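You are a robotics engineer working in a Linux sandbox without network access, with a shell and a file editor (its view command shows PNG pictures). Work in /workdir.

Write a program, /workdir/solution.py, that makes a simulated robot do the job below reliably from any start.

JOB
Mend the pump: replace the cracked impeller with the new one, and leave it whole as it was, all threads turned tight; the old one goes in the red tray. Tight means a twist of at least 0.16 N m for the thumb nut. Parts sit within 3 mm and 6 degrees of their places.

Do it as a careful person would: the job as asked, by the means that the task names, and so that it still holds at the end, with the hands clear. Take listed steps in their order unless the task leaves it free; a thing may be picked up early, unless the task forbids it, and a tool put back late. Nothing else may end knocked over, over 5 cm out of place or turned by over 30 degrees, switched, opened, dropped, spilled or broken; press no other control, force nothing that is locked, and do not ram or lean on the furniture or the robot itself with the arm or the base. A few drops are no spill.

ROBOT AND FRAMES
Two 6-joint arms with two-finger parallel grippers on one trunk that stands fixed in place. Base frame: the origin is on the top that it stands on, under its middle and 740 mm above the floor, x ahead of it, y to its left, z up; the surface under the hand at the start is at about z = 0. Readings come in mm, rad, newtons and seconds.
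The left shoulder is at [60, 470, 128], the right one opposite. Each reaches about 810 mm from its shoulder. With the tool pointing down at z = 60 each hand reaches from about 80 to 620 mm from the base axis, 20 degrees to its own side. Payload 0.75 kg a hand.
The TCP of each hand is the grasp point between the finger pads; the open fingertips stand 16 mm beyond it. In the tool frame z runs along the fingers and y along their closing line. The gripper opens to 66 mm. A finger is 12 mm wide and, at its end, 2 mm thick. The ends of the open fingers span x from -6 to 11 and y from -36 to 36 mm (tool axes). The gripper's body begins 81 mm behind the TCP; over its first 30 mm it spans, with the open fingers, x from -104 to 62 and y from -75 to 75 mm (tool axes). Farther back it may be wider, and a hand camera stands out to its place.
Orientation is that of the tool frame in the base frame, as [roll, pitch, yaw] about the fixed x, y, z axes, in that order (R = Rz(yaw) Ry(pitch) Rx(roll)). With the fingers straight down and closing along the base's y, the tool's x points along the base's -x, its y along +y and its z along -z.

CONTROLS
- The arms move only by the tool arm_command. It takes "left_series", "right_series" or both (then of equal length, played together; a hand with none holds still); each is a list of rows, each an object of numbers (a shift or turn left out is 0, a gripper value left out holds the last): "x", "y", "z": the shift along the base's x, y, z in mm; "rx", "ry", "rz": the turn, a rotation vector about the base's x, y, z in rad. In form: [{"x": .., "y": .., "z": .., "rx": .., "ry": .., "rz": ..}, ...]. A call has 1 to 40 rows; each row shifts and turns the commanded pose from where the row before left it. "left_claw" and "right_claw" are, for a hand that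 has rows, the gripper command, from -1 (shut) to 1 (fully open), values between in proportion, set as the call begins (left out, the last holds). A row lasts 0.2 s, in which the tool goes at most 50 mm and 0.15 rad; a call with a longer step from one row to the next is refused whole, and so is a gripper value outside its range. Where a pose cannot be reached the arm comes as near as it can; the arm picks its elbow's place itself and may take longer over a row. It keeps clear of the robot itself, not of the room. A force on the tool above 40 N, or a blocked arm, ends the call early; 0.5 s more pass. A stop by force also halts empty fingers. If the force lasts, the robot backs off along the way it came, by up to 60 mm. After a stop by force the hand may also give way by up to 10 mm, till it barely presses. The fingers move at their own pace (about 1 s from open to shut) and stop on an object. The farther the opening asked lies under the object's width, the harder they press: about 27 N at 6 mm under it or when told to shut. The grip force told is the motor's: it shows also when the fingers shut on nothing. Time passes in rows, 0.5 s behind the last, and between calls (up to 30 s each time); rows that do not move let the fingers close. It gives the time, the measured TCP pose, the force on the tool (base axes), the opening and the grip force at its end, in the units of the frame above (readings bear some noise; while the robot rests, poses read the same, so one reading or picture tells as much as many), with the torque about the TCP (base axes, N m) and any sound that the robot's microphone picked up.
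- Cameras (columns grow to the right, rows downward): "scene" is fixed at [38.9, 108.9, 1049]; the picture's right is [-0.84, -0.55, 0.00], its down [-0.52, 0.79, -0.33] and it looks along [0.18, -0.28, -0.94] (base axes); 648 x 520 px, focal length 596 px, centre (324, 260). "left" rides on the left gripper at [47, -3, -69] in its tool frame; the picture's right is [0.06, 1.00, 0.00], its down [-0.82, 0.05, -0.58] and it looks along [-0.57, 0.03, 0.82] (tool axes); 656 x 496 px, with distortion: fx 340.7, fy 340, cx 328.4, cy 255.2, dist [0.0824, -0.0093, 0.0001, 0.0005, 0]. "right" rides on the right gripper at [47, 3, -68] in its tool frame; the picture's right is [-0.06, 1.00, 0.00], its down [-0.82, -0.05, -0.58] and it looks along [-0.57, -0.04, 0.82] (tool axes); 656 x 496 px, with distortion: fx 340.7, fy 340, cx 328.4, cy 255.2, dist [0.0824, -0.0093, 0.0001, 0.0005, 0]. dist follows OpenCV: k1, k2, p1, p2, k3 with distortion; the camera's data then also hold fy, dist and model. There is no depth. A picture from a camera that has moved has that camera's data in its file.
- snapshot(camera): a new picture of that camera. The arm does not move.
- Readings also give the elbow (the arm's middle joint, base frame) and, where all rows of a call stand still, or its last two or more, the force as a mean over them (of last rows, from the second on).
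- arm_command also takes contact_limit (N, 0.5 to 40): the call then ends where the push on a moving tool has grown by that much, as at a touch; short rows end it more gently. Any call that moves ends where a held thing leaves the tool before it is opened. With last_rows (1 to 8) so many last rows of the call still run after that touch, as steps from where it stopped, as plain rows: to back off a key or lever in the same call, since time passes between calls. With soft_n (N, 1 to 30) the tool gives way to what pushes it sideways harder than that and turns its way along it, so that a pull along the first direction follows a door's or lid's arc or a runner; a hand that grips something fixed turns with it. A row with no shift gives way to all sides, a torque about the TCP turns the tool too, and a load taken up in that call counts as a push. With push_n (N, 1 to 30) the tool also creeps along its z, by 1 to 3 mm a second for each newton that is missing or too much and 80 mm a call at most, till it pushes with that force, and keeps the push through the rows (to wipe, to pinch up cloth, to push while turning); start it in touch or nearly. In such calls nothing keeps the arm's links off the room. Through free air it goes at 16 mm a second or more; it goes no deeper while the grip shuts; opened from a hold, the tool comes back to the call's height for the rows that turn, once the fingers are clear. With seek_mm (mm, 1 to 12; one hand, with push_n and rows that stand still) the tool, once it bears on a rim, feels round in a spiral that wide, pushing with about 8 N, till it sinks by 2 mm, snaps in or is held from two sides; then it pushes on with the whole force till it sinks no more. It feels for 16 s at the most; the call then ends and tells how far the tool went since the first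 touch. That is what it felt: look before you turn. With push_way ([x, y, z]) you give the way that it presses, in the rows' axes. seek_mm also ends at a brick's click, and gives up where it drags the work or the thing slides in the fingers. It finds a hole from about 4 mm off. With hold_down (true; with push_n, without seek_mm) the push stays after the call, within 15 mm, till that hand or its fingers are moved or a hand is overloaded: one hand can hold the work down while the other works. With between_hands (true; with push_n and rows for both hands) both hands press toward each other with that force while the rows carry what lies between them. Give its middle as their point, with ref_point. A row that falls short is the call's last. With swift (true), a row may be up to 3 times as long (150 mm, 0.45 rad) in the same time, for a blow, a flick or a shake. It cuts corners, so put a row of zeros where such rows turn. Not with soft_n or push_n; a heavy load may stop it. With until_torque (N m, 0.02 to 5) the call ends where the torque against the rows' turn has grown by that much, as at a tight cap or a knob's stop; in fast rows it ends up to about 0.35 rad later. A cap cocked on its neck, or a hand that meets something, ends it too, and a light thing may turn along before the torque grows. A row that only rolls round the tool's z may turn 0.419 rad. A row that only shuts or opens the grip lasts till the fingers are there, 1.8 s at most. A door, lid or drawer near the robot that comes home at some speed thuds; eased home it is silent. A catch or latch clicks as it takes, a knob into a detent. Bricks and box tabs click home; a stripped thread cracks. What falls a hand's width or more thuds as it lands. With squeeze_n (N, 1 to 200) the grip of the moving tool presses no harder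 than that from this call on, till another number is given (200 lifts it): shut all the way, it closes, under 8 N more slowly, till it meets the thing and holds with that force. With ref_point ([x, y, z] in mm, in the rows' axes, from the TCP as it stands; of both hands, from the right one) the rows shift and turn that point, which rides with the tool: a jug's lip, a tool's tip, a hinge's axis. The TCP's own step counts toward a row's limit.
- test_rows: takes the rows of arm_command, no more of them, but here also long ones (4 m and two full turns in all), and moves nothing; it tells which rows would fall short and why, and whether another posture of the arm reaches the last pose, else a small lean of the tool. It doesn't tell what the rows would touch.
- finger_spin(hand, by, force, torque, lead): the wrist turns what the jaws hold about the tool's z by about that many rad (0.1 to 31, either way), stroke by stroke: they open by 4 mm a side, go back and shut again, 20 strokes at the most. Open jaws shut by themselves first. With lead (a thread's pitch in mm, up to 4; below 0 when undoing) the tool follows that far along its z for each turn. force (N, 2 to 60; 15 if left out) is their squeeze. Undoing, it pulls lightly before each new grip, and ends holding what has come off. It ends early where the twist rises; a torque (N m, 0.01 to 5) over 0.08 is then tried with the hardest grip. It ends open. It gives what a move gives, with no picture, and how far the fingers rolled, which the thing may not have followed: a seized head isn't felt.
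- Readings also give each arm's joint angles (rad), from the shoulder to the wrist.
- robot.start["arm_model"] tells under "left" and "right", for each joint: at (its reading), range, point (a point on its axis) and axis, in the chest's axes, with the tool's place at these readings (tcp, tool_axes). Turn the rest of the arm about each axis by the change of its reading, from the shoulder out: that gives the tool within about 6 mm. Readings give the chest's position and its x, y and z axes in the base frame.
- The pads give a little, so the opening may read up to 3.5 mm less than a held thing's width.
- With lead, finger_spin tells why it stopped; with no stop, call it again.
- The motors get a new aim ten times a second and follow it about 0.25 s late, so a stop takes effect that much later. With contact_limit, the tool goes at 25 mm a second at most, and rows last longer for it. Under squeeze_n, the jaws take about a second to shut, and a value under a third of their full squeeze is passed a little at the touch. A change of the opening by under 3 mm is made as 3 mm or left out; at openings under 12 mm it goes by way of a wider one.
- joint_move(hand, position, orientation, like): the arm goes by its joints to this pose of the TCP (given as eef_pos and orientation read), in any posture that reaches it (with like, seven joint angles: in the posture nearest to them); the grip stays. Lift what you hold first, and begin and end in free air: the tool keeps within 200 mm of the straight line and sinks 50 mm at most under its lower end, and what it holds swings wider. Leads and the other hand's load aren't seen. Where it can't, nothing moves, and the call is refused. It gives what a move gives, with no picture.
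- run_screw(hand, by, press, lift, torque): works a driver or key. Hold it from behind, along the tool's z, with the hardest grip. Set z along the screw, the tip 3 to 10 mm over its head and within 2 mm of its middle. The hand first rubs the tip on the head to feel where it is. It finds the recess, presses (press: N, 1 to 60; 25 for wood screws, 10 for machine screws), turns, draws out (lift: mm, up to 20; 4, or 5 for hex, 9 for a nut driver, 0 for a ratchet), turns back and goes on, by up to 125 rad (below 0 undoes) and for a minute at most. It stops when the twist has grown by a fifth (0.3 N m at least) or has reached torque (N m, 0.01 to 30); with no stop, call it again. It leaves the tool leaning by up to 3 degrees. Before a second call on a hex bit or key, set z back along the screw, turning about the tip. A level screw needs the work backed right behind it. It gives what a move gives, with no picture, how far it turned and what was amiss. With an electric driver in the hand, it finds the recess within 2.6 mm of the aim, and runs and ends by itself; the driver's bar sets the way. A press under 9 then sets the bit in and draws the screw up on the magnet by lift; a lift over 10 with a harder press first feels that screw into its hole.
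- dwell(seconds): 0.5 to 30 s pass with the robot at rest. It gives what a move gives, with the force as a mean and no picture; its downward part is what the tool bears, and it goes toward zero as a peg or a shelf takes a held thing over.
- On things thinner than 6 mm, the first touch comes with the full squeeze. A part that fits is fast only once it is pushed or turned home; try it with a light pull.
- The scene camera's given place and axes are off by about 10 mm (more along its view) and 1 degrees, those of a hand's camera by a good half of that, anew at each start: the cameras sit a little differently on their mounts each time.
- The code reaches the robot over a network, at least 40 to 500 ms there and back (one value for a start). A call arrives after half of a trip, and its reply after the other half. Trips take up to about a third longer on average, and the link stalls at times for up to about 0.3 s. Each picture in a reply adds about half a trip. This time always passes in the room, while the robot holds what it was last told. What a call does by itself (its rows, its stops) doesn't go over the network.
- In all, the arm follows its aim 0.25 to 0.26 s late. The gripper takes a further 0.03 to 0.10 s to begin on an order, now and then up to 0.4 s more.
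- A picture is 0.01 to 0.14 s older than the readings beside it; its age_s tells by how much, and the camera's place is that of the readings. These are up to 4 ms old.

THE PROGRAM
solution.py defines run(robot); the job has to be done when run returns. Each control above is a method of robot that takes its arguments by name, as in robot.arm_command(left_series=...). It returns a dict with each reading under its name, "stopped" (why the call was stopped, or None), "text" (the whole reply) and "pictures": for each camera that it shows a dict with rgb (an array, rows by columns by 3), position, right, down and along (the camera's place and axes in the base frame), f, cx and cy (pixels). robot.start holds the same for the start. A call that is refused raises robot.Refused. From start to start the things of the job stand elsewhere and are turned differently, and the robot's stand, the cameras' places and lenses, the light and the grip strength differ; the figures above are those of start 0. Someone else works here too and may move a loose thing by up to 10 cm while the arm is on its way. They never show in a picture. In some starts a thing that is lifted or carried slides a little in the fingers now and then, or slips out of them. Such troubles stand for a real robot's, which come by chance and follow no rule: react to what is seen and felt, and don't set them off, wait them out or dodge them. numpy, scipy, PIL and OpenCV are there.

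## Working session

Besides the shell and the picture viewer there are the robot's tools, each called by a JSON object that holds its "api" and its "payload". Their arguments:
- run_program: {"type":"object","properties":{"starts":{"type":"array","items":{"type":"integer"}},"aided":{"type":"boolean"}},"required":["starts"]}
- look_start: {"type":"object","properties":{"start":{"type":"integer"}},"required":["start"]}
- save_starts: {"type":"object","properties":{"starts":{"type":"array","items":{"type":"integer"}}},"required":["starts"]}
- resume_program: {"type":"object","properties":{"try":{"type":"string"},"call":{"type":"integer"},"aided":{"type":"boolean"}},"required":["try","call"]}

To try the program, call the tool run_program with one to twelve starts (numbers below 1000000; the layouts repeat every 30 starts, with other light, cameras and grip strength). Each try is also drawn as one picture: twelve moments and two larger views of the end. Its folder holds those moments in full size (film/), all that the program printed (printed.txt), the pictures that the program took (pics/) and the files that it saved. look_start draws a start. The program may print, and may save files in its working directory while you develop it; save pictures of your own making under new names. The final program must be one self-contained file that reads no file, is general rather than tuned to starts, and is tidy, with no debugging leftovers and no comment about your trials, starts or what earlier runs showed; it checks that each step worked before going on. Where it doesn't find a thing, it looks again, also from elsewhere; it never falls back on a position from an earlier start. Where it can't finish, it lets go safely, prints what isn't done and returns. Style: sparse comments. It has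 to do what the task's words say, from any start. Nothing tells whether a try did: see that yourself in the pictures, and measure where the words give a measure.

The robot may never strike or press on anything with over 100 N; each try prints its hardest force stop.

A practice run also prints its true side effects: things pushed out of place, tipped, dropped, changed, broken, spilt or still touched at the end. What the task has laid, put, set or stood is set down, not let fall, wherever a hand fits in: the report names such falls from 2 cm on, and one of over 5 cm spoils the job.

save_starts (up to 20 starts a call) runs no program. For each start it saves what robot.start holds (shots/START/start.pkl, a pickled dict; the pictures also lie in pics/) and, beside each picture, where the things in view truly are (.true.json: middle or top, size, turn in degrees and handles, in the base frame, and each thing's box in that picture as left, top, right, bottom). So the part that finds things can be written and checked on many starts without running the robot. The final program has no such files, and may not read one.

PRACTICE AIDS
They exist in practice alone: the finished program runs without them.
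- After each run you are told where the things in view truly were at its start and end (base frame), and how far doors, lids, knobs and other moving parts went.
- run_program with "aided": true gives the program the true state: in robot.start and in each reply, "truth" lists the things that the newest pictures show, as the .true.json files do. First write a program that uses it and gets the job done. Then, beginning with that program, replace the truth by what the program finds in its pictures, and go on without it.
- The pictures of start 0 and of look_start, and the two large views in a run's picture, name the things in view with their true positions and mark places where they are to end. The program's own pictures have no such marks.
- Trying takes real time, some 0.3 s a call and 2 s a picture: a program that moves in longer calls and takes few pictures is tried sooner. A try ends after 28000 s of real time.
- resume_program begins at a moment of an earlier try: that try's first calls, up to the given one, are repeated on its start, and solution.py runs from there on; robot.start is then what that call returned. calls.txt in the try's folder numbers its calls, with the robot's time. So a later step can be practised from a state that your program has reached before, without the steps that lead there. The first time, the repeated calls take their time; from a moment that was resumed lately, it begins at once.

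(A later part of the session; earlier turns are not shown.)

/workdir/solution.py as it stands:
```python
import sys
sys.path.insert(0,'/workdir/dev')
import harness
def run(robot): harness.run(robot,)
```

View /workdir/dev/a.png

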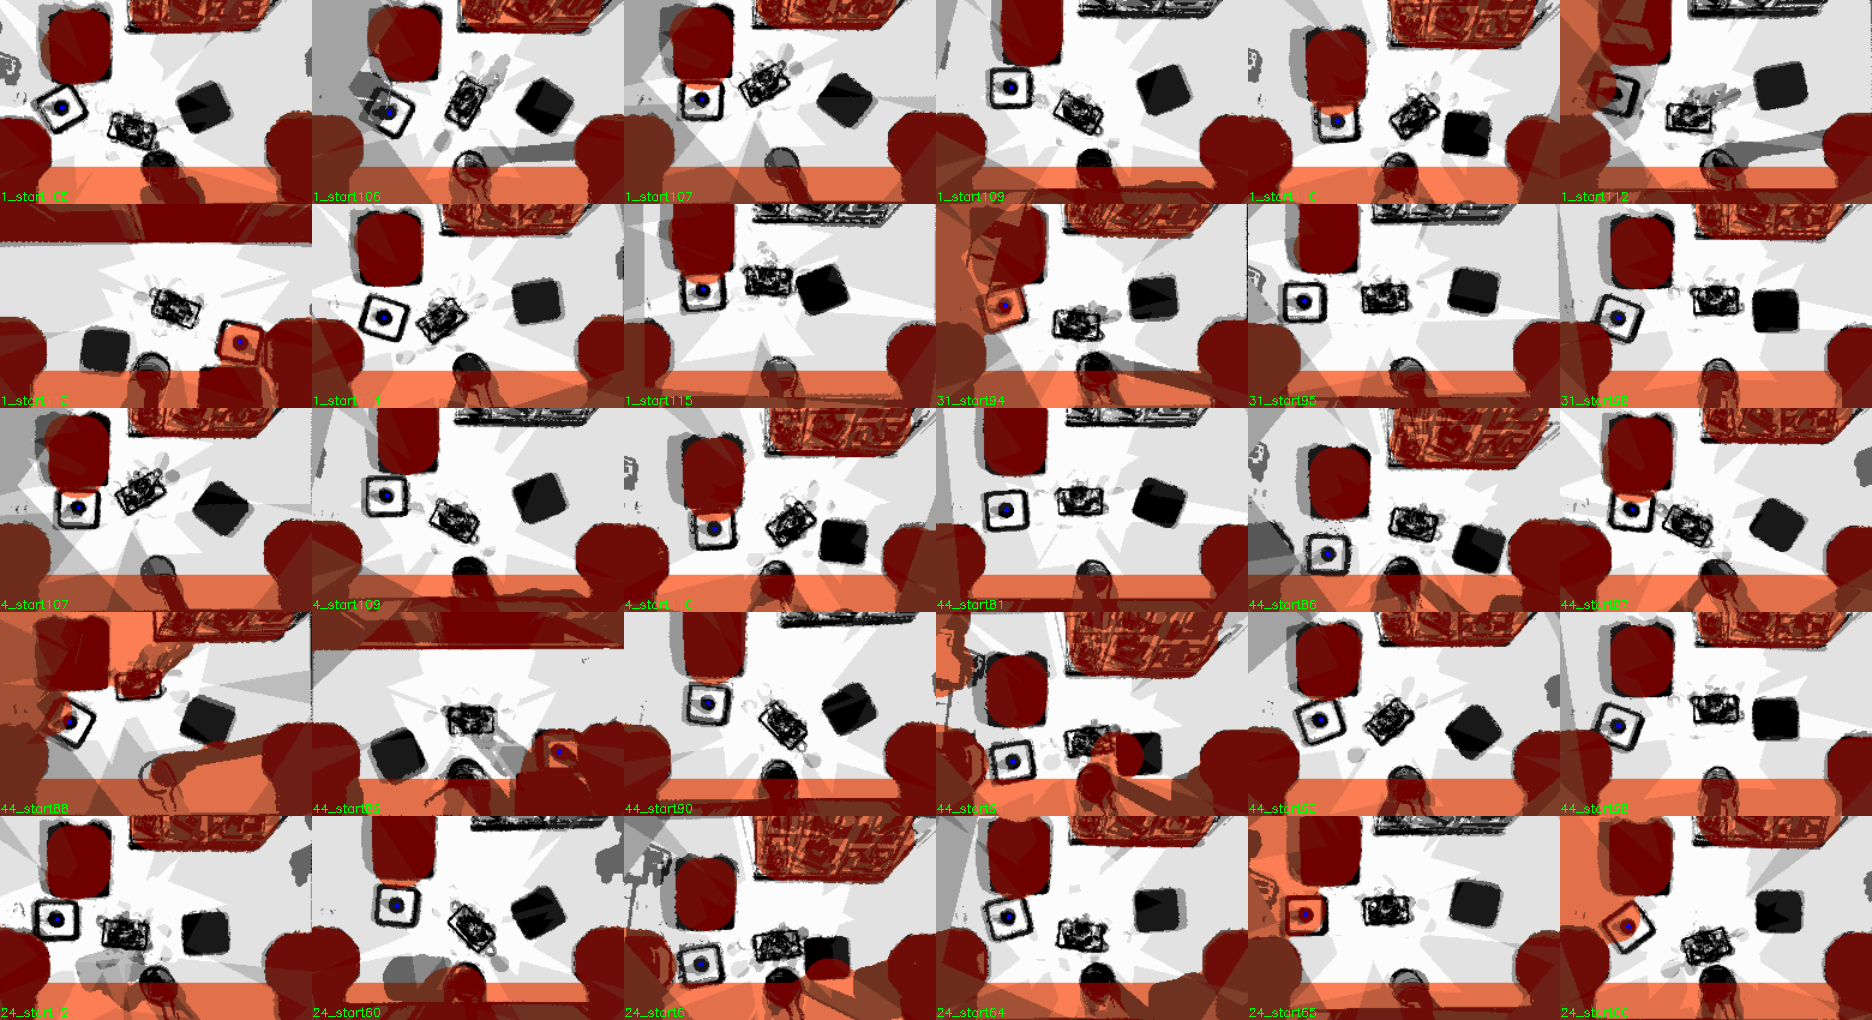

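```bash
cd /workdir/dev; wc -l src/*.py; cat src/d_job.py
```

```text
  181 src/a_geometry.py
  267 src/b_vision.py
  294 src/c_arm.py
  765 src/d_job.py
 1507 total


# ---------------------------------------------------------------- the job

STILL = 1e-3
HOVER = 7.
TIGHT = .3
NUT_STIFFNESS = .55
TRIES = 6
PULLING_LEAN, HOLDING_LEAN = .55, 1.08
LOOKOUTS = [(140, 240), (290, 240), (290, 100), (140, 100), (130, 380), (290, 380)]


class Part:
    """A part of the pump. While fitted it stands rise mm over its seat; while loose it is at T."""

    def __init__(self, name, shape, colour, seat, pin, grip, width, fitted=True):
        self.name, self.shape, self.colour, self.seat = name, shape, colour, pose(seat)
        self.pin, self.entry, self.grip, self.width = pin, pin - seat[2], grip, width
        corners = np.concatenate([solid.corners for solid in shape])
        self.height, self.radius = corners[:, 2].max(), np.hypot(*corners[:, :2].T).max()
        self.share = .1 if shape is COVER else .3
        self.fitted, self.rise, self.T, self.floor = fitted, 0., None, 0.


class Job:
    def __init__(self, robot):
        self.robot, self.sounds = robot, []
        self.arms = [Arm(robot, side, self.sounds) for side in ('left', 'right')]
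        self.nuts = [Part('thumb nut', NUT, 'black', [x, 0, 78], STUD_TOP, 33, 25.3) for x in (-STUD_X, STUD_X)]
        self.cover = Part('cover', COVER, 'blue', [0, 0, 72], STUD_TOP, 57, 20.9)
        self.cap = Part('shaft cap', CAP, 'green', [0, 0, 89], SHAFT_TOP, 22, 13.6)
        self.old = Part('cracked impeller', IMPELLER, 'brown', [0, 0, 57.5], SHAFT_TOP, 34, 12.8)
        self.new = Part('new impeller', IMPELLER, 'blue', [0, 0, 57.5], SHAFT_TOP, 34, 12.8, fitted=False)
        self.new.floor = TRAY_FLOOR
        self.parts = [*self.nuts, self.cover, self.cap, self.old, self.new]
        self.todo = [('take off', part) for part in (*self.nuts, self.cover, self.cap)] + [('discard', self.old)]
        self.todo += [('fit', part) for part in (self.new, self.cap, self.cover, *self.nuts)]
        self.pump = self.tray = self.missing = self.stuck = None
        self.free = np.zeros(GRID.shape[:2])
        self.scene_shift, self.epoch = np.zeros(3), 0

    # ---- looking

    def assembly(self, without=None):
        shape = list(PUMP)
        for part in [*self.nuts, self.cover] if self.cover.fitted else self.parts:
            if part is self.missing and part is not without:
                shape += blank(moved(part.shape, part.seat))
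            elif part.fitted and part is not without:
                shape += moved(part.shape, raised(part.seat, part.rise))
        return shape

    def loose(self, but):
        return [part for part in self.parts if part is not but and not part.fitted and part.T is not None]

    def top(self):
        return max(solid.corners[:, 2].max() for solid in self.assembly())

    def place(self, part):
        return self.pump @ raised(part.seat, part.rise) if part.fitted else part.T

    def scene(self):
        for arm in self.arms:
            arm.rest()
        picture = Picture(self.robot.snapshot(camera='scene')['pictures']['scene'])
        picture.pose = pose(self.scene_shift) @ picture.pose
        return picture

    def chart(self, picture, weight):
        seen, table = picture.plan('table')
        self.free = np.clip(self.free + weight * np.where(table, 1, -1. * seen), -2, 2)

    def bench(self):
        """The cells of the open table and of what it encloses; pictures of parts on the leaflet lie outside."""
        free = cv2.morphologyEx(np.uint8(self.free >= 0), cv2.MORPH_OPEN, disc(14))
        _, labels = cv2.connectedComponents(free)
        table = labels == np.bincount(labels[free > 0], self.free[free > 0], 1).argmax()
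        return (cv2.morphologyEx(np.uint8(table), cv2.MORPH_CLOSE, disc(85)) > 0) & (GRID[..., 0] > 0)

    def spot_pump(self, picture, places, radius):
        shape = self.assembly()
        for place in places:
            guesses = [pose([*place[:2], 0], rz(a)) for a in np.radians(np.arange(0, 360, 12))]
            guesses = picture.seek(shape, guesses, radius, 8, level=True)
            score, T = picture.best(shape, guesses, (10, 10, 10, .03, .03, .15), pose(UP * 60))
            if score > .35:
                score, T = picture.best(shape, [T, T @ pose(R=rz(np.pi))], (10, 10, 20, .04, .04, .15), pose(UP * 60))
            if score > .6 and abs(T[2, 3]) < 50 and tilt(T) < .2:
                return T

    def view(self, arm, p, height, roll=0.):
        """Take the hand camera to where it has a good view of p on the table."""
        T = arm.facing([*p[:2], height], roll) @ pose([.2 * height, 0, 0])
        T = pose(unit(T[:3, 3] * [1, 1, 0]) * max(140 - np.hypot(*T[:2, 3]), 0)) @ T
        arm.travel(arm.within_reach(T), min(height, self.cruise(arm)))

    def find_pump(self, arm, anew=False):
        """Look for the pump from high up, first where it is thought to be."""
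        known = [] if self.pump is None else [self.pump[:3, 3]]
        for place in known + [(200, 0), (170, 140), (170, -140), (320, 0)]:
            self.view(arm, place, 250)
            picture = arm.picture()
            arm.calibrate(picture)
            around = picture.ground([(u, v) for v in (130, 270) for u in (330, 170, 490)], 60)
            T = self.spot_pump(picture, [place, *around], 110)
            if T is not None:
                if not anew and abs(gap(T, self.pump)[5]) > np.pi / 2:
                    T = T @ pose(R=rz(np.pi))
                self.epoch += 1
                self.pump = T
                return self.look(arm, picture=picture)
        raise Trouble('the pump is not to be seen')

    def survey(self):
        scene = self.scene()
        spotted = self.pump = self.spot_pump(scene, [(210, 10), (210, 150), (210, -150)], 130)
        known = None
        for arm in sorted(self.arms, key=lambda a: a.distance(spotted[:3, 3]) if spotted is not None else 0):
            arm.calibrate(arm.picture())
            self.clear_for(arm)
            pictures = [self.find_pump(arm, anew=True)]
            for roll in (1.2, -1.2):
                self.view(arm, self.pump[:3, 3], 180, roll)
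                picture = arm.picture()
                arm.calibrate(picture)
                pictures.append(self.look(arm, picture=picture))
            if known is None:
                known = self.pump
            else:
                arm.shift = arm.shift + (known - self.pump)[:3, 3] * [1, 1, 0]
                self.pump = pose(arm.shift) @ self.pump
            for picture in pictures:
                picture.pose = arm.at(picture.joints) @ arm.camera
                self.chart(picture, .6)
        if spotted is not None:
            self.scene_shift = (known - spotted)[:3, 3]
            scene.pose = pose(self.scene_shift) @ scene.pose
        self.chart(scene, 1)
        self.tray = scene.tray()
        self.new.T = next(iter(self.match(scene, self.new, self.candidates(scene, self.new), 12)), None)

    def look(self, arm, focus=None, picture=None, also=()):
        """Measure the pump, and any part in the hand, with the hand camera."""
        picture = picture or arm.picture()
        if arm.part:
            self.check_hold(arm, picture)
        shape, pivot = self.assembly(arm.part), pose(UP * 80) if focus is None else raised(focus.seat, 15)
        for radius, turns, count in ((40, [0], 2), (200, np.arange(-.6, .61, .15), 6)):
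            guesses = picture.seek(shape, [self.pump @ pose(R=rz(a)) for a in turns], radius, count, level=count > 2)
            score, T = picture.best(shape, [self.pump, *also, *guesses], (6, 6, 6, .04, .04, .1), pivot, (12, 8, 5, 3, 3))
            if score > (.35 if abs(gap(T @ pivot, self.pump @ pivot) / [4, 4, 4, .05, .05, .08]).max() < 1 else .5):
                break
        else:
            raise Trouble('the pump is not where it was')
        seen = inv(arm.at()) @ T
        if len(arm.sights) < 3 or score > .5 and abs(T[2, 3]) < 5 and tilt(T) < .04:
            arm.learn(self.epoch, T)
        self.pump = arm.at() @ seen
        arm.place(picture)
        if focus and tilt(self.pump) < .07:
            level = upright(self.pump @ pivot) @ inv(pivot)
            agrees, T = picture.fit(shape, level, (3, 3, 1, STILL, STILL, .05), pivot, (6, 4, 3))
            if agrees > score - .1:
                self.pump = T
        return picture

    def measure(self, picture, part, rises):
        """How high a part stands over its seat, or None if it is not on the pump."""
        guesses = [self.pump @ raised(part.seat, rise) for rise in rises]
        rest = blank(moved(self.assembly(part), inv(raised(part.seat, np.mean(rises)))))
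        score, T = picture.best(part.shape + rest, guesses, (.6, .6, 3, .003, .003, .01), pose(), (8, 4, 3))
        if score > .45 and picture.share(part.colour, part.shape, T) > part.share:
            return (inv(self.pump @ part.seat) @ T)[2, 3]
        if score > .3 and picture.share(part.colour, part.shape, guesses[0]) > .7:
            return rises[0]

    def check_hold(self, arm, picture):
        """Measure how the held part sits between the fingers, and whether it has slid there."""
        part, tool = arm.part, arm.at()
        if abs(arm.opening - part.width) > 4:
            raise Trouble(f'the {part.name} is not in the fingers')
        picture.screen = moved(fingers(arm.opening, 64.), inv(arm.camera))
        pivot, sway = inv(arm.grasp) @ pose(PAD), .01 if part is self.cap else .02
        score, T = picture.fit(part.shape, tool @ arm.grasp, (.7, .7, 1, .01, sway, .03), pivot, (6, 4, 3))
        if score < .72:
            slides = [tool @ arm.grasp @ pivot @ pose([x, 0, z], turn([0, a, 0])) @ inv(pivot)
                      for x in (-4, 0, 4) for z in (-4, 0, 4, 8) for a in (-.2, 0, .2)]
            other = picture.best(part.shape, slides, (1.5, .7, 1.5, .01, 2 * sway, .03), pivot, (8, 5, 3, 3))
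            if other[0] > max(score + .12, .55):
                score, T = other
                arm.grasp = inv(tool) @ T
        if score > .45:
            arm.hold = inv(tool) @ T
        arm.place(picture)

    def match(self, picture, part, starts, radius):
        """Poses near these at which the picture shows the part standing, the best first."""
        turns = np.arange(-.6, .61, .15) if part is self.cover else [0]
        spread = (6, 6, 2.5, .008, .008, .1 if part is self.cover else STILL)
        fits = []
        for start in starts:
            guesses = picture.seek(part.shape, [start @ pose(R=rz(a)) for a in turns], radius, 2, level=True)
            for guess in [start] + guesses:
                score, T = picture.fit(part.shape, guess, spread, pose(UP * part.height / 2))
                share = picture.share(part.colour, part.shape, T)
                sure = score > (.42 if share > .9 else .55) and share > part.share
                if sure and all(apart(T, other.T) > 18 for other in self.loose(part)):
                    fits.append((score + share / 2, T))
        return [T for _, T in sorted(fits, key=lambda fit: -fit[0])]

    def candidates(self, picture, part):
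        """Where patches of the part's colour are, the likeliest first."""
        area = part.radius * max(part.radius, part.height / 2)
        places = picture.blobs(part.colour, part.floor + part.height / 3, .6 * part.share * area, 8 * area)
        last = part.T if part.T is not None else pose([150, 0, 0])
        places, bench = [pose([*p[:2], part.floor], rz(yaw(last))) for p in places], self.bench()
        places = [T for T in places if apart(T, self.pump) > 45 and bench[far(T) < CELL].any()]
        return sorted(places, key=lambda T: apart(T, last) / 1000 - picture.share(part.colour, part.shape, T))[:6]

    def locate(self, arm, part):
        """Measure a loose part with the hand camera; returns the picture if it shows the part."""
        picture = arm.picture()
        found = (self.match(picture, part, [raised(upright(part.T), part.floor - part.T[2, 3])], 60)
                 or self.match(picture, part, self.candidates(picture, part), 40))
        if found:
            part.T = found[0]
            return picture

    def tour(self, places, arms, height=170):
        """Take a hand camera to each of these places in turn and then all over the table."""
        stops = [(min(arms, key=lambda arm: arm.distance(p)), p) for p in places]
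        for arm in sorted(arms, key=lambda arm: arm.resting):
            side = np.sign(arm.shoulder[1])
            stops += [(arm, np.array([x, side * y, 0])) for x, y in LOOKOUTS]
        for arm, p in stops:
            if arm.distance(p) < 620:
                self.clear_for(arm)
                self.view(arm, p, height)
                yield arm, p

    def search(self, part):
        """Look for a loose part where it was, then where the scene camera suggests, then all over."""
        def hints():
            if part.T is not None:
                yield [part.T[:3, 3]], 1
            yield [T[:3, 3] for T in self.candidates(self.scene(), part)[:3]], None

        for places, most in hints():
            for arm, p in itertools.islice(self.tour(places, self.arms), most):
                part.T = pose([*p[:2], part.floor], np.eye(3) if part.T is None else part.T[:3, :3])
                if self.locate(arm, part):
                    return
        raise Trouble(f'the {part.name} is not to be seen')

    def check_seat(self, part):
        """Look whether a part is on the pump."""
        seat = self.pump @ part.seat
        arm = min(self.arms, key=lambda arm: arm.distance(seat[:3, 3]))
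        self.clear_for(arm)
        arm.travel(arm.within_reach(arm.facing(apply(seat, UP * (part.grip + 55)))), self.cruise(arm))
        rise = self.measure(self.look(arm, part), part, np.arange(0, part.entry, 3))
        if rise is not None and not (part.fitted and abs(rise - part.rise) < 1.6):
            part.rise = max(rise, 0)
        part.fitted, self.missing = rise is not None, None

    def find_tray(self, arms):
        for arm, _ in self.tour([] if self.tray is None else [self.tray[:3, 3]], arms):
            tray = arm.picture().tray(self.tray)
            if tray is not None:
                self.tray = tray
                return
        raise Trouble('the red tray is not to be seen')

    def room(self, part):
        """For each cell of the grid, how much bare table a part would have around it there."""
        free = cv2.morphologyEx(np.uint8(self.free > 0), cv2.MORPH_CLOSE, np.ones((3, 3), np.uint8))
        rooms = [cv2.distanceTransform(free, cv2.DIST_L2, 5) * CELL, far(self.pump) - 90, far(pose()) - 95,
                 GRID[..., 0] - 30] + [far(T) - 95 for T in (self.tray, self.new.T) if T is not None]
        room = np.minimum.reduce(rooms) - part.radius / 2
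        for other in self.loose(part):
            room = np.minimum(room, far(other.T) - other.radius - part.radius)
        return room

    def free_spot(self, arm, part):
        """A bare place on the table with room for the hand."""
< truncated lines 293-410 >
...       arm.dip(-7)
            self.epoch += 1
            picture = arm.picture()
            self.check_hold(arm, picture)
            try:
                self.look(arm, part, picture, also=[arm.at() @ inv(gripped) @ pump])
            except Trouble:
                break
            if self.pump[2, 3] > 5 or tilt(self.pump) > .07:
                break
            if self.held_rise(arm) > part.entry + 1:
                part.fitted = False
                return
        self.pump, self.stuck = pump, part
        arm.relax()
        arm.move(gripped, 20, free=False)
        self.release(arm)
        raise Trouble(f'the {part.name} does not come off the pump')

    def reach_for(self, arm, part):
        """Grip a part in a way that suits its place on the pump."""
        hover = arm.facing([*self.pump[:2, 3], part.pin + HOVER + part.grip])
        roll, lean = 0., arm.lean_for(hover)[0] * (part not in (self.cover, *self.nuts))
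        if part is self.cover and not part.fitted:
            turned = yaw(part.T) - arm.heading(part.T[:3, 3]) - yaw(self.pump) + arm.heading(self.pump[:3, 3])
            roll = wrap(self.cover_roll(arm, self.pump, 0.) + turned)
            roll -= np.pi * np.sign(roll) * (abs(roll) > 2.4)
        self.approach(arm, part, roll, lean)
        self.grip(arm, part)

    def hold_down(self, arm):
        """Press the pump to the table with one finger, laid on its rim next to the stud."""
        self.clear_for(arm)
        self.find_pump(arm)
        frame, away = pose(self.pump[:3, 3], rz(arm.heading(self.pump[:3, 3]))), np.sign(arm.shoulder[1])
        stud = away * min((apply(inv(frame) @ self.pump, nut.seat[:3, 3]) for nut in self.nuts), key=lambda p: p[0])[1]
        aside = np.clip(stud - 9 if stud > -10 else stud + 29, -15, 15)
        p = apply(frame, [-np.sqrt(22 ** 2 - aside ** 2) - 10, away * (aside + 34), 87])
        T = arm.facing(p, 0., HOLDING_LEAN)
        arm.travel(raised(T, 30), 170, **arm.jaws(66))
        arm.move(raised(T, 6))
        arm.dip(8)
        self.press(arm, 26, 14)

    def pull_cap(self, arm):
        """Pull the cap off while the other hand holds the pump down."""
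        helper, = (other for other in self.arms if other is not arm)
        try:
            self.hold_down(helper)
            self.approach(arm, self.cap, 0., PULLING_LEAN)
            self.grip(arm, self.cap)
            self.lift(arm, self.cap)
        finally:
            helper.relax()
            helper.move(helper.at() @ pose([-8, 0, -70]), free=False)
            helper.rest()

    def take(self, arm, part):
        if part is self.cap is self.stuck and part.fitted:
            self.pull_cap(arm)
        elif arm.part is not part:
            (self.unscrew if part.fitted and part in self.nuts else self.reach_for)(arm, part)
            self.lift(arm, part)

    def release(self, arm):
        part, arm.part = arm.part, None
        part.T = arm.at() @ arm.hold
        arm.relax()
        arm.open_to(part.width + 13)

    def carry(self, arm, spot, height):
        """Bring the held part over a spot; returns the picture that shows it still in the hand."""
        roll = np.clip(arm.q[ROLL], -1.6, 1.6) if arm.part is self.cover else 0.
        arm.travel(arm.within_reach(self.holding(arm, raised(spot, height), roll)), self.cruise(arm))
        picture = arm.picture()
        self.check_hold(arm, picture)
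        return picture

    def set_down(self, arm, spot):
        part, roll = arm.part, arm.roll_of(arm.at())
        arm.move(self.holding(arm, raised(spot, 8), roll))
        touch = arm.push + 3.5
        arm.move(self.holding(arm, raised(spot, -1), roll), 25, free=False)
        self.press(arm, touch, 4)
        self.release(arm)
        part.floor = spot[2, 3]
        arm.move(raised(arm.at(), 35))
        if not self.locate(arm, part):
            raise Trouble(f'the {part.name} does not stand where it was put')

    def park(self, arm):
        for _ in range(4):
            spot = self.free_spot(arm, arm.part)
            self.chart(self.carry(arm, spot, 70), 2)
            if self.room(arm.part).flat[far(spot).argmin()] > 12:
                return self.set_down(arm, spot)
        raise Trouble(f'there is no room for the {arm.part.name}')

    def held_rise(self, arm):
        return (inv(self.pump @ arm.part.seat) @ arm.at() @ arm.hold)[2, 3]

    def insert(self, arm, part):
        """Start the held part on its shaft or studs."""
        entry = part.entry

        def goal(rise, aside=(0, 0, 0)):
            T = pose(arm.at()[:3, :3] @ aside) @ self.pump @ raised(part.seat, rise)
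            return self.holding(arm, T, None if part is self.cover else 0.)

        arm.travel(arm.within_reach(goal(entry + 25)), self.cruise(arm))
        for aside in ((0, 0, 0), (0, 0, 0), (1.5, 0, 0), (-1.5, 0, 0), (0, 1.3, 0), (0, -1.3, 0)):
            for _ in range(4):
                self.look(arm, part)
                poised, tip = arm.poised(goal(entry, aside), HOVER), arm.hold[:3, 3]
                miss = arm.error(poised, tip)
                if np.hypot(*miss[:2]) < .9 and abs(miss[2]) < 3.5 and abs(miss[3:5]).max() < .025:
                    break
                if np.linalg.norm(miss[:3]) > 8:
                    arm.move(poised, 45)
                arm.settle(poised, tip, side=.7, height=3, lean=.02, spin=.01 if part is self.cover else .1)
            self.epoch += 1
            touch = max(arm.push, 0) + 7
            arm.dip(self.held_rise(arm) - entry + 2)
            for _ in range(8):
                if self.held_rise(arm) < entry - 5 or arm.push > touch:
                    break
                arm.dip(3)
            self.look(arm, part)
            if self.held_rise(arm) < entry - 4:
                part.fitted, part.rise = True, self.held_rise(arm)
                return
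            arm.move(goal(entry + HOVER + 3), 35, free=False)
        raise Trouble(f'the {part.name} does not go on')

    def press(self, arm, force, most):
        for _ in range(most):
            if arm.push > force:
                return
            arm.dip(np.clip((force + 1 - arm.push) / 1.6, 2, 5))

    def holds(self, arm):
        """A light pull tells whether the cap holds."""
        height = arm.at()[2, 3]
        arm.relax()
        for _ in range(6):
            arm.dip(-1.5)
            if arm.push < -5 or arm.at()[2, 3] > height + 3.5:
                break
        fast = arm.push < -5
        self.press(arm, 7, 8)
        return fast

    def push_home(self, arm, part):
        if self.held_rise(arm) > 6:
            arm.move(raised(arm.at(), -self.held_rise(arm)), 25, free=False)
        self.press(arm, 15 if part is self.cap else 7, 8)
        if part is self.cap and self.sounds[-1:] != ['snap']:
            self.press(arm, 26, 10)
            if self.sounds[-1:] != ['snap'] and not self.holds(arm):
                raise Trouble('the cap does not click on')
        part.rise = self.held_rise(arm)
        if part.rise > 4 and part is not self.cap:
            self.lift(arm, part)
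            raise Trouble(f'the {part.name} sticks')
        part.rise = 0.
        self.release(arm)
        arm.move(raised(arm.at(), 25), 45)
        rise = self.measure(self.look(arm, part), part, [0, 3, 6, 9])
        if rise is None or rise > (5.5 if part is self.new else 3):
            raise Trouble(f'the {part.name} is not on its seat')

    # ---- threads

    def sweep(self, arm, nut):
        """The range of roll for strokes; next to the trunk the hand's long side must not face it."""
        p = self.place(nut)[:3, 3]
        if np.hypot(*(p - arm.shift)[:2]) > 130:
            return -ROLL_LIMIT, ROLL_LIMIT
        inward = wrap(np.arctan2(-p[1], -p[0]) - arm.heading(p) - arm.offset[ROLL])
        return (inward + .7, ROLL_LIMIT) if inward < 0 else (-ROLL_LIMIT, inward - .7)

    def regrip(self, arm, nut, roll):
        arm.roll_to(roll, wait=2, **arm.jaws(nut.width + 10))
        self.epoch += 1
        self.sight(arm, nut)
        goal = self.grip_pose(arm, nut, arm.roll_of(arm.at()))
        miss = arm.error(goal)
        if np.linalg.norm(miss[:3]) > 8:
            raise Trouble('the pump has moved under the hand')
        if np.hypot(*miss[:2]) > 1.5 or abs(miss[2]) > 2.5 or abs(miss[3:5]).max() > .04:
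            arm.settle(goal, side=1., spin=.5)
            arm.relax()

    def stroke(self, arm, nut, to, **options):
        start = arm.q[ROLL]
        arm.roll_to(to, **options)
        if abs(arm.opening - nut.width) > 3:
            raise Trouble('the fingers lost the thumb nut')
        nut.rise = np.clip(nut.rise + (arm.q[ROLL] - start) / (2 * np.pi) * PITCH, 0, THREAD)

    def bear_down(self, arm, force=11):
        """Hold the pump to the table through the gripped nut, so that it does not turn along."""
        arm.open_to(0)
        self.press(arm, force, 4)

    def unscrew(self, arm, nut):
        low, high = self.sweep(arm, nut)
        self.approach(arm, nut, low + arm.offset[ROLL])
        if nut.rise < 1:
            self.bear_down(arm)
            self.stroke(arm, nut, low + 1., pace=.12)
            arm.relax()
        for _ in range(int(100 / (high - low))):
            self.stroke(arm, nut, high, wait=2, **arm.jaws(nut.width - 7))
            if nut.rise >= THREAD:
                gripped = arm.at()
                arm.move(raised(gripped, 5), 20, free=False)
                rise = self.measure(self.look(arm, nut), nut, [THREAD, THREAD + 3, THREAD + 6])
                if rise is not None and rise > THREAD + 1.2:
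                    nut.rise = rise
                    return self.claim(arm, nut)
                arm.move(gripped, 20, free=False)
                arm.relax()
            self.regrip(arm, nut, low)
        raise Trouble('the thumb nut does not come off')

    def tighten(self, arm, nut, low):
        """Turn on by short steps, feeling the twist; tells whether the nut got tight before the stroke's end."""
        self.bear_down(arm)
        while arm.aim[ROLL] > low + .1:
            step = .4 if arm.twist < .1 else np.clip((TIGHT + .03 - arm.twist) / NUT_STIFFNESS, .08, .25)
            self.stroke(arm, nut, max(arm.aim[ROLL] - step, low), pace=.2)
            if arm.twist > TIGHT:
                return True
            self.press(arm, 7, 2)
        arm.relax()
        return False

    def screw(self, arm, nut):
        """Run a nut down its stud and tighten it."""
        low, high = self.sweep(arm, nut)
        for _ in range(int(110 / (high - low))):
            self.regrip(arm, nut, high)
            easy = (nut.rise - .45) / PITCH * 2 * np.pi
            if easy > .5:
                self.bear_down(arm, 7)
                self.stroke(arm, nut, max(high - easy, low))
                arm.relax()
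            if easy < high - low - 2 and self.tighten(arm, nut, low):
                nut.rise = 0.
                return
        raise Trouble('the thumb nut does not get tight')

    # ---- steps

    def arm_for(self, action, part):
        for arm in self.arms:
            if arm.part is part:
                return arm
        if action == 'discard':
            self.find_tray(self.arms)
        if not part.fitted and part.T is None:
            self.search(part)
        ends = [self.place(part), self.tray if action == 'discard' else self.pump @ part.seat]
        return min(self.arms, key=lambda arm: max(arm.distance(T[:3, 3]) for T in ends))

    def take_off(self, arm, part):
        self.take(arm, part)
        self.park(arm)

    def discard(self, arm, part):
        self.take(arm, part)
        self.find_tray([arm])
        self.carry(arm, self.tray, 45)
        self.set_down(arm, raised(self.tray, TRAY_FLOOR))

    def fit(self, arm, part):
        if not part.fitted:
            self.take(arm, part)
            self.insert(arm, part)
        elif part in self.nuts:
            self.approach(arm, part, self.sweep(arm, part)[1] + arm.offset[ROLL])
        else:
            self.reach_for(arm, part)
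        if part not in self.nuts:
            return self.push_home(arm, part)
        if arm.part:
            self.press(arm, 6, 4)
            arm.part, part.rise = None, THREAD
            self.stroke(arm, part, self.sweep(arm, part)[0])
            arm.relax()
        self.screw(arm, part)
        arm.relax()
        arm.open_to(part.width + 10)
        arm.move(raised(arm.at(), 35), 45)
        rise = self.measure(self.look(arm, part), part, [0, 2, 4])
        if rise is None or rise > 1.5:
            part.rise = rise or 0.
            raise Trouble('the thumb nut is not down on the cover')

    def back_off(self, arm):
        """Get clear, keeping hold of a loose part only."""
        part = arm.part
        if part and (part.fitted or abs(arm.opening - part.width) > 4):
            arm.part, part.T = None, arm.at() @ arm.hold
        arm.relax()
        if not arm.part and arm.opening < 30:
            arm.open_to(max(arm.opening + 10, 24))
        arm.move(arm.within_reach(raised(arm.at(), max(self.cruise(arm) - arm.at()[2, 3], 10))), 50, free=False)
        if arm.adrift:
            arm.jump(arm.q)

    def recover(self, part):
        """After a trouble: get clear, then find the pump and the part anew."""
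        busy = [arm for arm in self.arms if not arm.resting]
        for arm in busy:
            self.back_off(arm)
        self.missing = None if any(arm.part for arm in self.arms) else part
        self.find_pump((busy or self.arms)[0])
        if self.missing:
            self.check_seat(part)
            if not part.fitted:
                self.search(part)

    def perform(self, action, part):
        for again in range(TRIES):
            try:
                if again:
                    self.recover(part)
                arm = self.arm_for(action, part)
                self.clear_for(arm)
                return getattr(self, action.replace(' ', '_'))(arm, part)
            except (Trouble, self.robot.Refused) as trouble:
                print(f'Trouble: {trouble}.')
        raise Trouble(f'could not {action} the {part.name}')

    def work(self):
        if self.pump is None:
            self.survey()
        while self.todo:
            self.perform(*self.todo[0])
            del self.todo[0]

    def withdraw(self):
        """Put down whatever is held and take the hands away."""
        for arm in self.arms:
            if self.todo and self.pump is not None and not arm.resting:
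                with suppress(Trouble, self.robot.Refused):
                    self.back_off(arm)
                    if arm.part:
                        self.park(arm)
            with suppress(Trouble, self.robot.Refused):
                arm.rest()


def run(robot):
    job = Job(robot)
    try:
        job.work()
    except (Trouble, robot.Refused) as trouble:
        print(f'Stopped: {trouble}. Not done:', ', '.join(f'{action} the {part.name}' for action, part in job.todo))
    job.withdraw()
```

```bash
cd /workdir/dev; cat an27.py; cat build.py; cat sh.sh; ls
```

```text
import sys,glob,pickle,json
sys.path.insert(0,'/workdir/dev')
import harness; from main import *
tiles=[]
for d in sorted(glob.glob('/workdir/runs/044_*')+glob.glob('/workdir/runs/031_*'))+sorted(glob.glob('/workdir/runs/024_*'))[:6]:
    f=sorted(glob.glob(d+'/state*.pkl'),key=lambda f:int(f.split('state')[-1][:-4]))[0]
    job=pickle.load(open(f,'rb'))
    im=cv2.cvtColor(np.uint8((job.free+2)*63),cv2.COLOR_GRAY2BGR); b=job.bench(); im[~b,0]//=3; im[~b,1]//=2; im[~b,2]=np.maximum(im[~b,2],110)
    if job.new.T is not None: im[far(job.new.T)<8]=(255,0,0)
    im=cv2.resize(im[::-1,::-1],None,fx=1.2,fy=1.2); cv2.putText(im,d[-10:],(0,200),0,.4,(0,255,0)); tiles.append(im)
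cv2.imwrite('a.png',np.vstack([np.hstack(tiles[i:i+6]) for i in range(0,30,6)]))
import sys,glob
src=''.join(open(f).read() for f in sorted(glob.glob('/workdir/dev/src/*.py')))
open('/workdir/dev/main.py','w').write(src)
mode=sys.argv[1] if len(sys.argv)>1 else 'none'
if mode=='clean': open('/workdir/solution.py','w').write(src)
elif mode=='dev':
    open('/workdir/solution.py','w').write("import sys\nsys.path.insert(0,'/workdir/dev')\nimport harness\ndef run(robot): harness.run(robot,%s)\n"%','.join(sys.argv[2:]))
show () 
{ 
    awk -v a=$2 -v b=$3 '$1>=a && $1<=b' runs/$1/log.txt | cut -c1-${4:-150};
    echo
}
T21.pkl
__pycache__
a.png
an1.py
an10.py
an11.py
an12.py
an13.py
an14.py
an15.py
an16.py
an2.py
an20.py
an21.py
an22.py
an23.py
an24.py
an25.py
an26.py
an27.py
an28.py
an3.py
an4.py
an5.py
an6.py
an7.py
an8.py
an9.py
arm.py
b.png
ba.py
build.py
ed.py
fing.py
fing2.py
fing3.py
harness.py
head.py
kin.py
lv.py
main.py
model0.py
model1.py
par.pkl
par1.pkl
pv.py
rec.py
s1.png
sh.sh
sheet.py
src
tab.py
turns.py
vis.py
x1.py
x2.py
zoom.py
```

```bash
cd /workdir/dev; sed -n 290,412p src/d_job.py
```

```text
        if score.max() == -np.inf:
            raise Trouble(f'there is no room for the {part.name}')
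        return pose([*GRID[np.unravel_index(score.argmax(), score.shape)], 0])

    # ---- handling

    def clear_for(self, arm):
        for other in self.arms:
            if other is not arm:
                other.rest()

    def cruise(self, arm):
        return self.top() + 14 + (arm.part.grip if arm.part else 18)

    def grip_pose(self, arm, part, roll, lean=0.):
        return arm.facing(apply(self.place(part), UP * part.grip) - PAD, roll, lean) @ pose(-PAD)

    def cover_roll(self, arm, T, near):
        """The roll at which the fingers close along the cover's length."""
        roll = arm.roll_of(T @ pose(R=DOWN)) + np.pi / 2
        return near + wrap(2 * (roll - near)) / 2

    def holding(self, arm, T, roll=None):
        """The tool pose that stands the held part upright at T; given a roll, turned as that needs."""
        tool = upright(T) @ inv(arm.hold)
        if roll is None:
            return tool
        return pose(T[:3, 3], rz(yaw(T) + roll - arm.roll_of(tool))) @ inv(arm.hold)

    def sight(self, arm, part):
        """Measure the part that the hand is about to grip."""
        if not part.fitted:
            picture = self.locate(arm, part)
            if not picture:
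                raise Trouble(f'the {part.name} is not where it was')
            return picture
        picture = self.look(arm, part)
        rise = self.measure(picture, part, [part.rise])
        if rise is None:
            raise Trouble(f'the {part.name} is not on the pump')
        if abs(rise - part.rise) > (1.6 if part in self.nuts else 3):
            part.rise += .6 * (rise - part.rise)
        return picture

    def roomy_roll(self, arm, picture, part):
        """The roll at which the fingers come down clear of whatever stands beside a round part."""
        points = np.array([(x, side * (arm.opening / 2 + y), 16 - back) for back in (0, 8, 16, 24) for side in (-1, 1)
                           for x in np.linspace(-4 - .36 * back, 10 + .2 * back, 4) for y in (0, 2 + .22 * back, 4 + .45 * back)])
        costs = {}
        for roll in (0, .4, -.4, .8, -.8, 1.2, -1.2, 1.57, -1.57):
            blocked, unseen = picture.clutter(apply(self.grip_pose(arm, part, roll), points), moved(part.shape, part.T))
            costs[roll] = blocked + .15 * unseen + .05 * abs(roll)
            if roll == 0 and blocked < .03:
                break
        return min(costs, key=costs.get)

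    def approach(self, arm, part, roll=0., lean=0.):
        """Bring the open fingers round a part."""
        def goal():
            turned = self.cover_roll(arm, self.place(part), roll) if part is self.cover else roll
            return self.grip_pose(arm, part, turned, lean)

        def above():
            return arm.within_reach(raised(goal(), 45 if part.fitted else 85 - part.grip / 2))

        arm.travel(above(), self.cruise(arm), **arm.jaws(part.width + 13))
        for again in range(3):
            picture = self.sight(arm, part)
            if not (part.fitted or part is self.cover or lean > .04 or roll):
                roll = self.roomy_roll(arm, picture, part)
            miss = arm.error(above())
            if np.hypot(*miss[:2]) < 12 and abs(miss[5]) < .3:
                break
            arm.travel(above(), 0)
        arm.move(raised(goal(), 24))
        arm.settle(raised(goal(), 24), side=2.5, height=5, tries=2)
        arm.move(goal(), 25, contact_limit=14)
        for _ in range(3):
            self.sight(arm, part)
            miss = arm.error(goal())
            if np.hypot(*miss[:2]) > 7:
                break
            arm.settle(goal(), side=1., lean=.02)
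            if np.linalg.norm(miss[:3]) < 4:
                return arm.relax()
        raise Trouble(f'the hand does not get round the {part.name}')

    def grip(self, arm, part):
        if part is self.cap and part.fitted:
            arm.dip(-1)  # a hand that already strains upward cannot push the cap deeper as it shuts
        arm.open_to(0)
        self.epoch += part.fitted
        if abs(arm.opening - part.width) > 3:
            raise Trouble(f'the fingers missed the {part.name}')
        self.claim(arm, part)

    def claim(self, arm, part):
        hold = inv(arm.at()) @ upright(self.place(part))
        hold[:3, :3] = swing(hold[:3, 2], unit(hold[:3, 2] * [1, 0, 1])) @ hold[:3, :3]
        hold[1, 3] = 0
        arm.part, arm.hold, arm.grasp = part, hold, hold

    def lift(self, arm, part):
        """Draw the gripped part straight up and make sure that it came, and nothing else."""
        gripped, pump, part.T = arm.at(), self.pump, self.place(part)
        if not part.fitted:
            arm.move(raised(gripped, 25), 35)
            return self.check_hold(arm, arm.picture())
        if part is self.cap:
            arm.dip(-18, pace=50)
        else:
            arm.move(raised(gripped, max(part.entry + HOVER - part.rise, 0)), 35, free=False)
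        for pulls in range(7 if self.stuck is part else 3):
            if pulls:
                arm.dip(-7)
            self.epoch += 1
            picture = arm.picture()
            self.check_hold(arm, picture)
            try:
                self.look(arm, part, picture, also=[arm.at() @ inv(gripped) @ pump])
            except Trouble:
                break
            if self.pump[2, 3] > 5 or tilt(self.pump) > .07:
```

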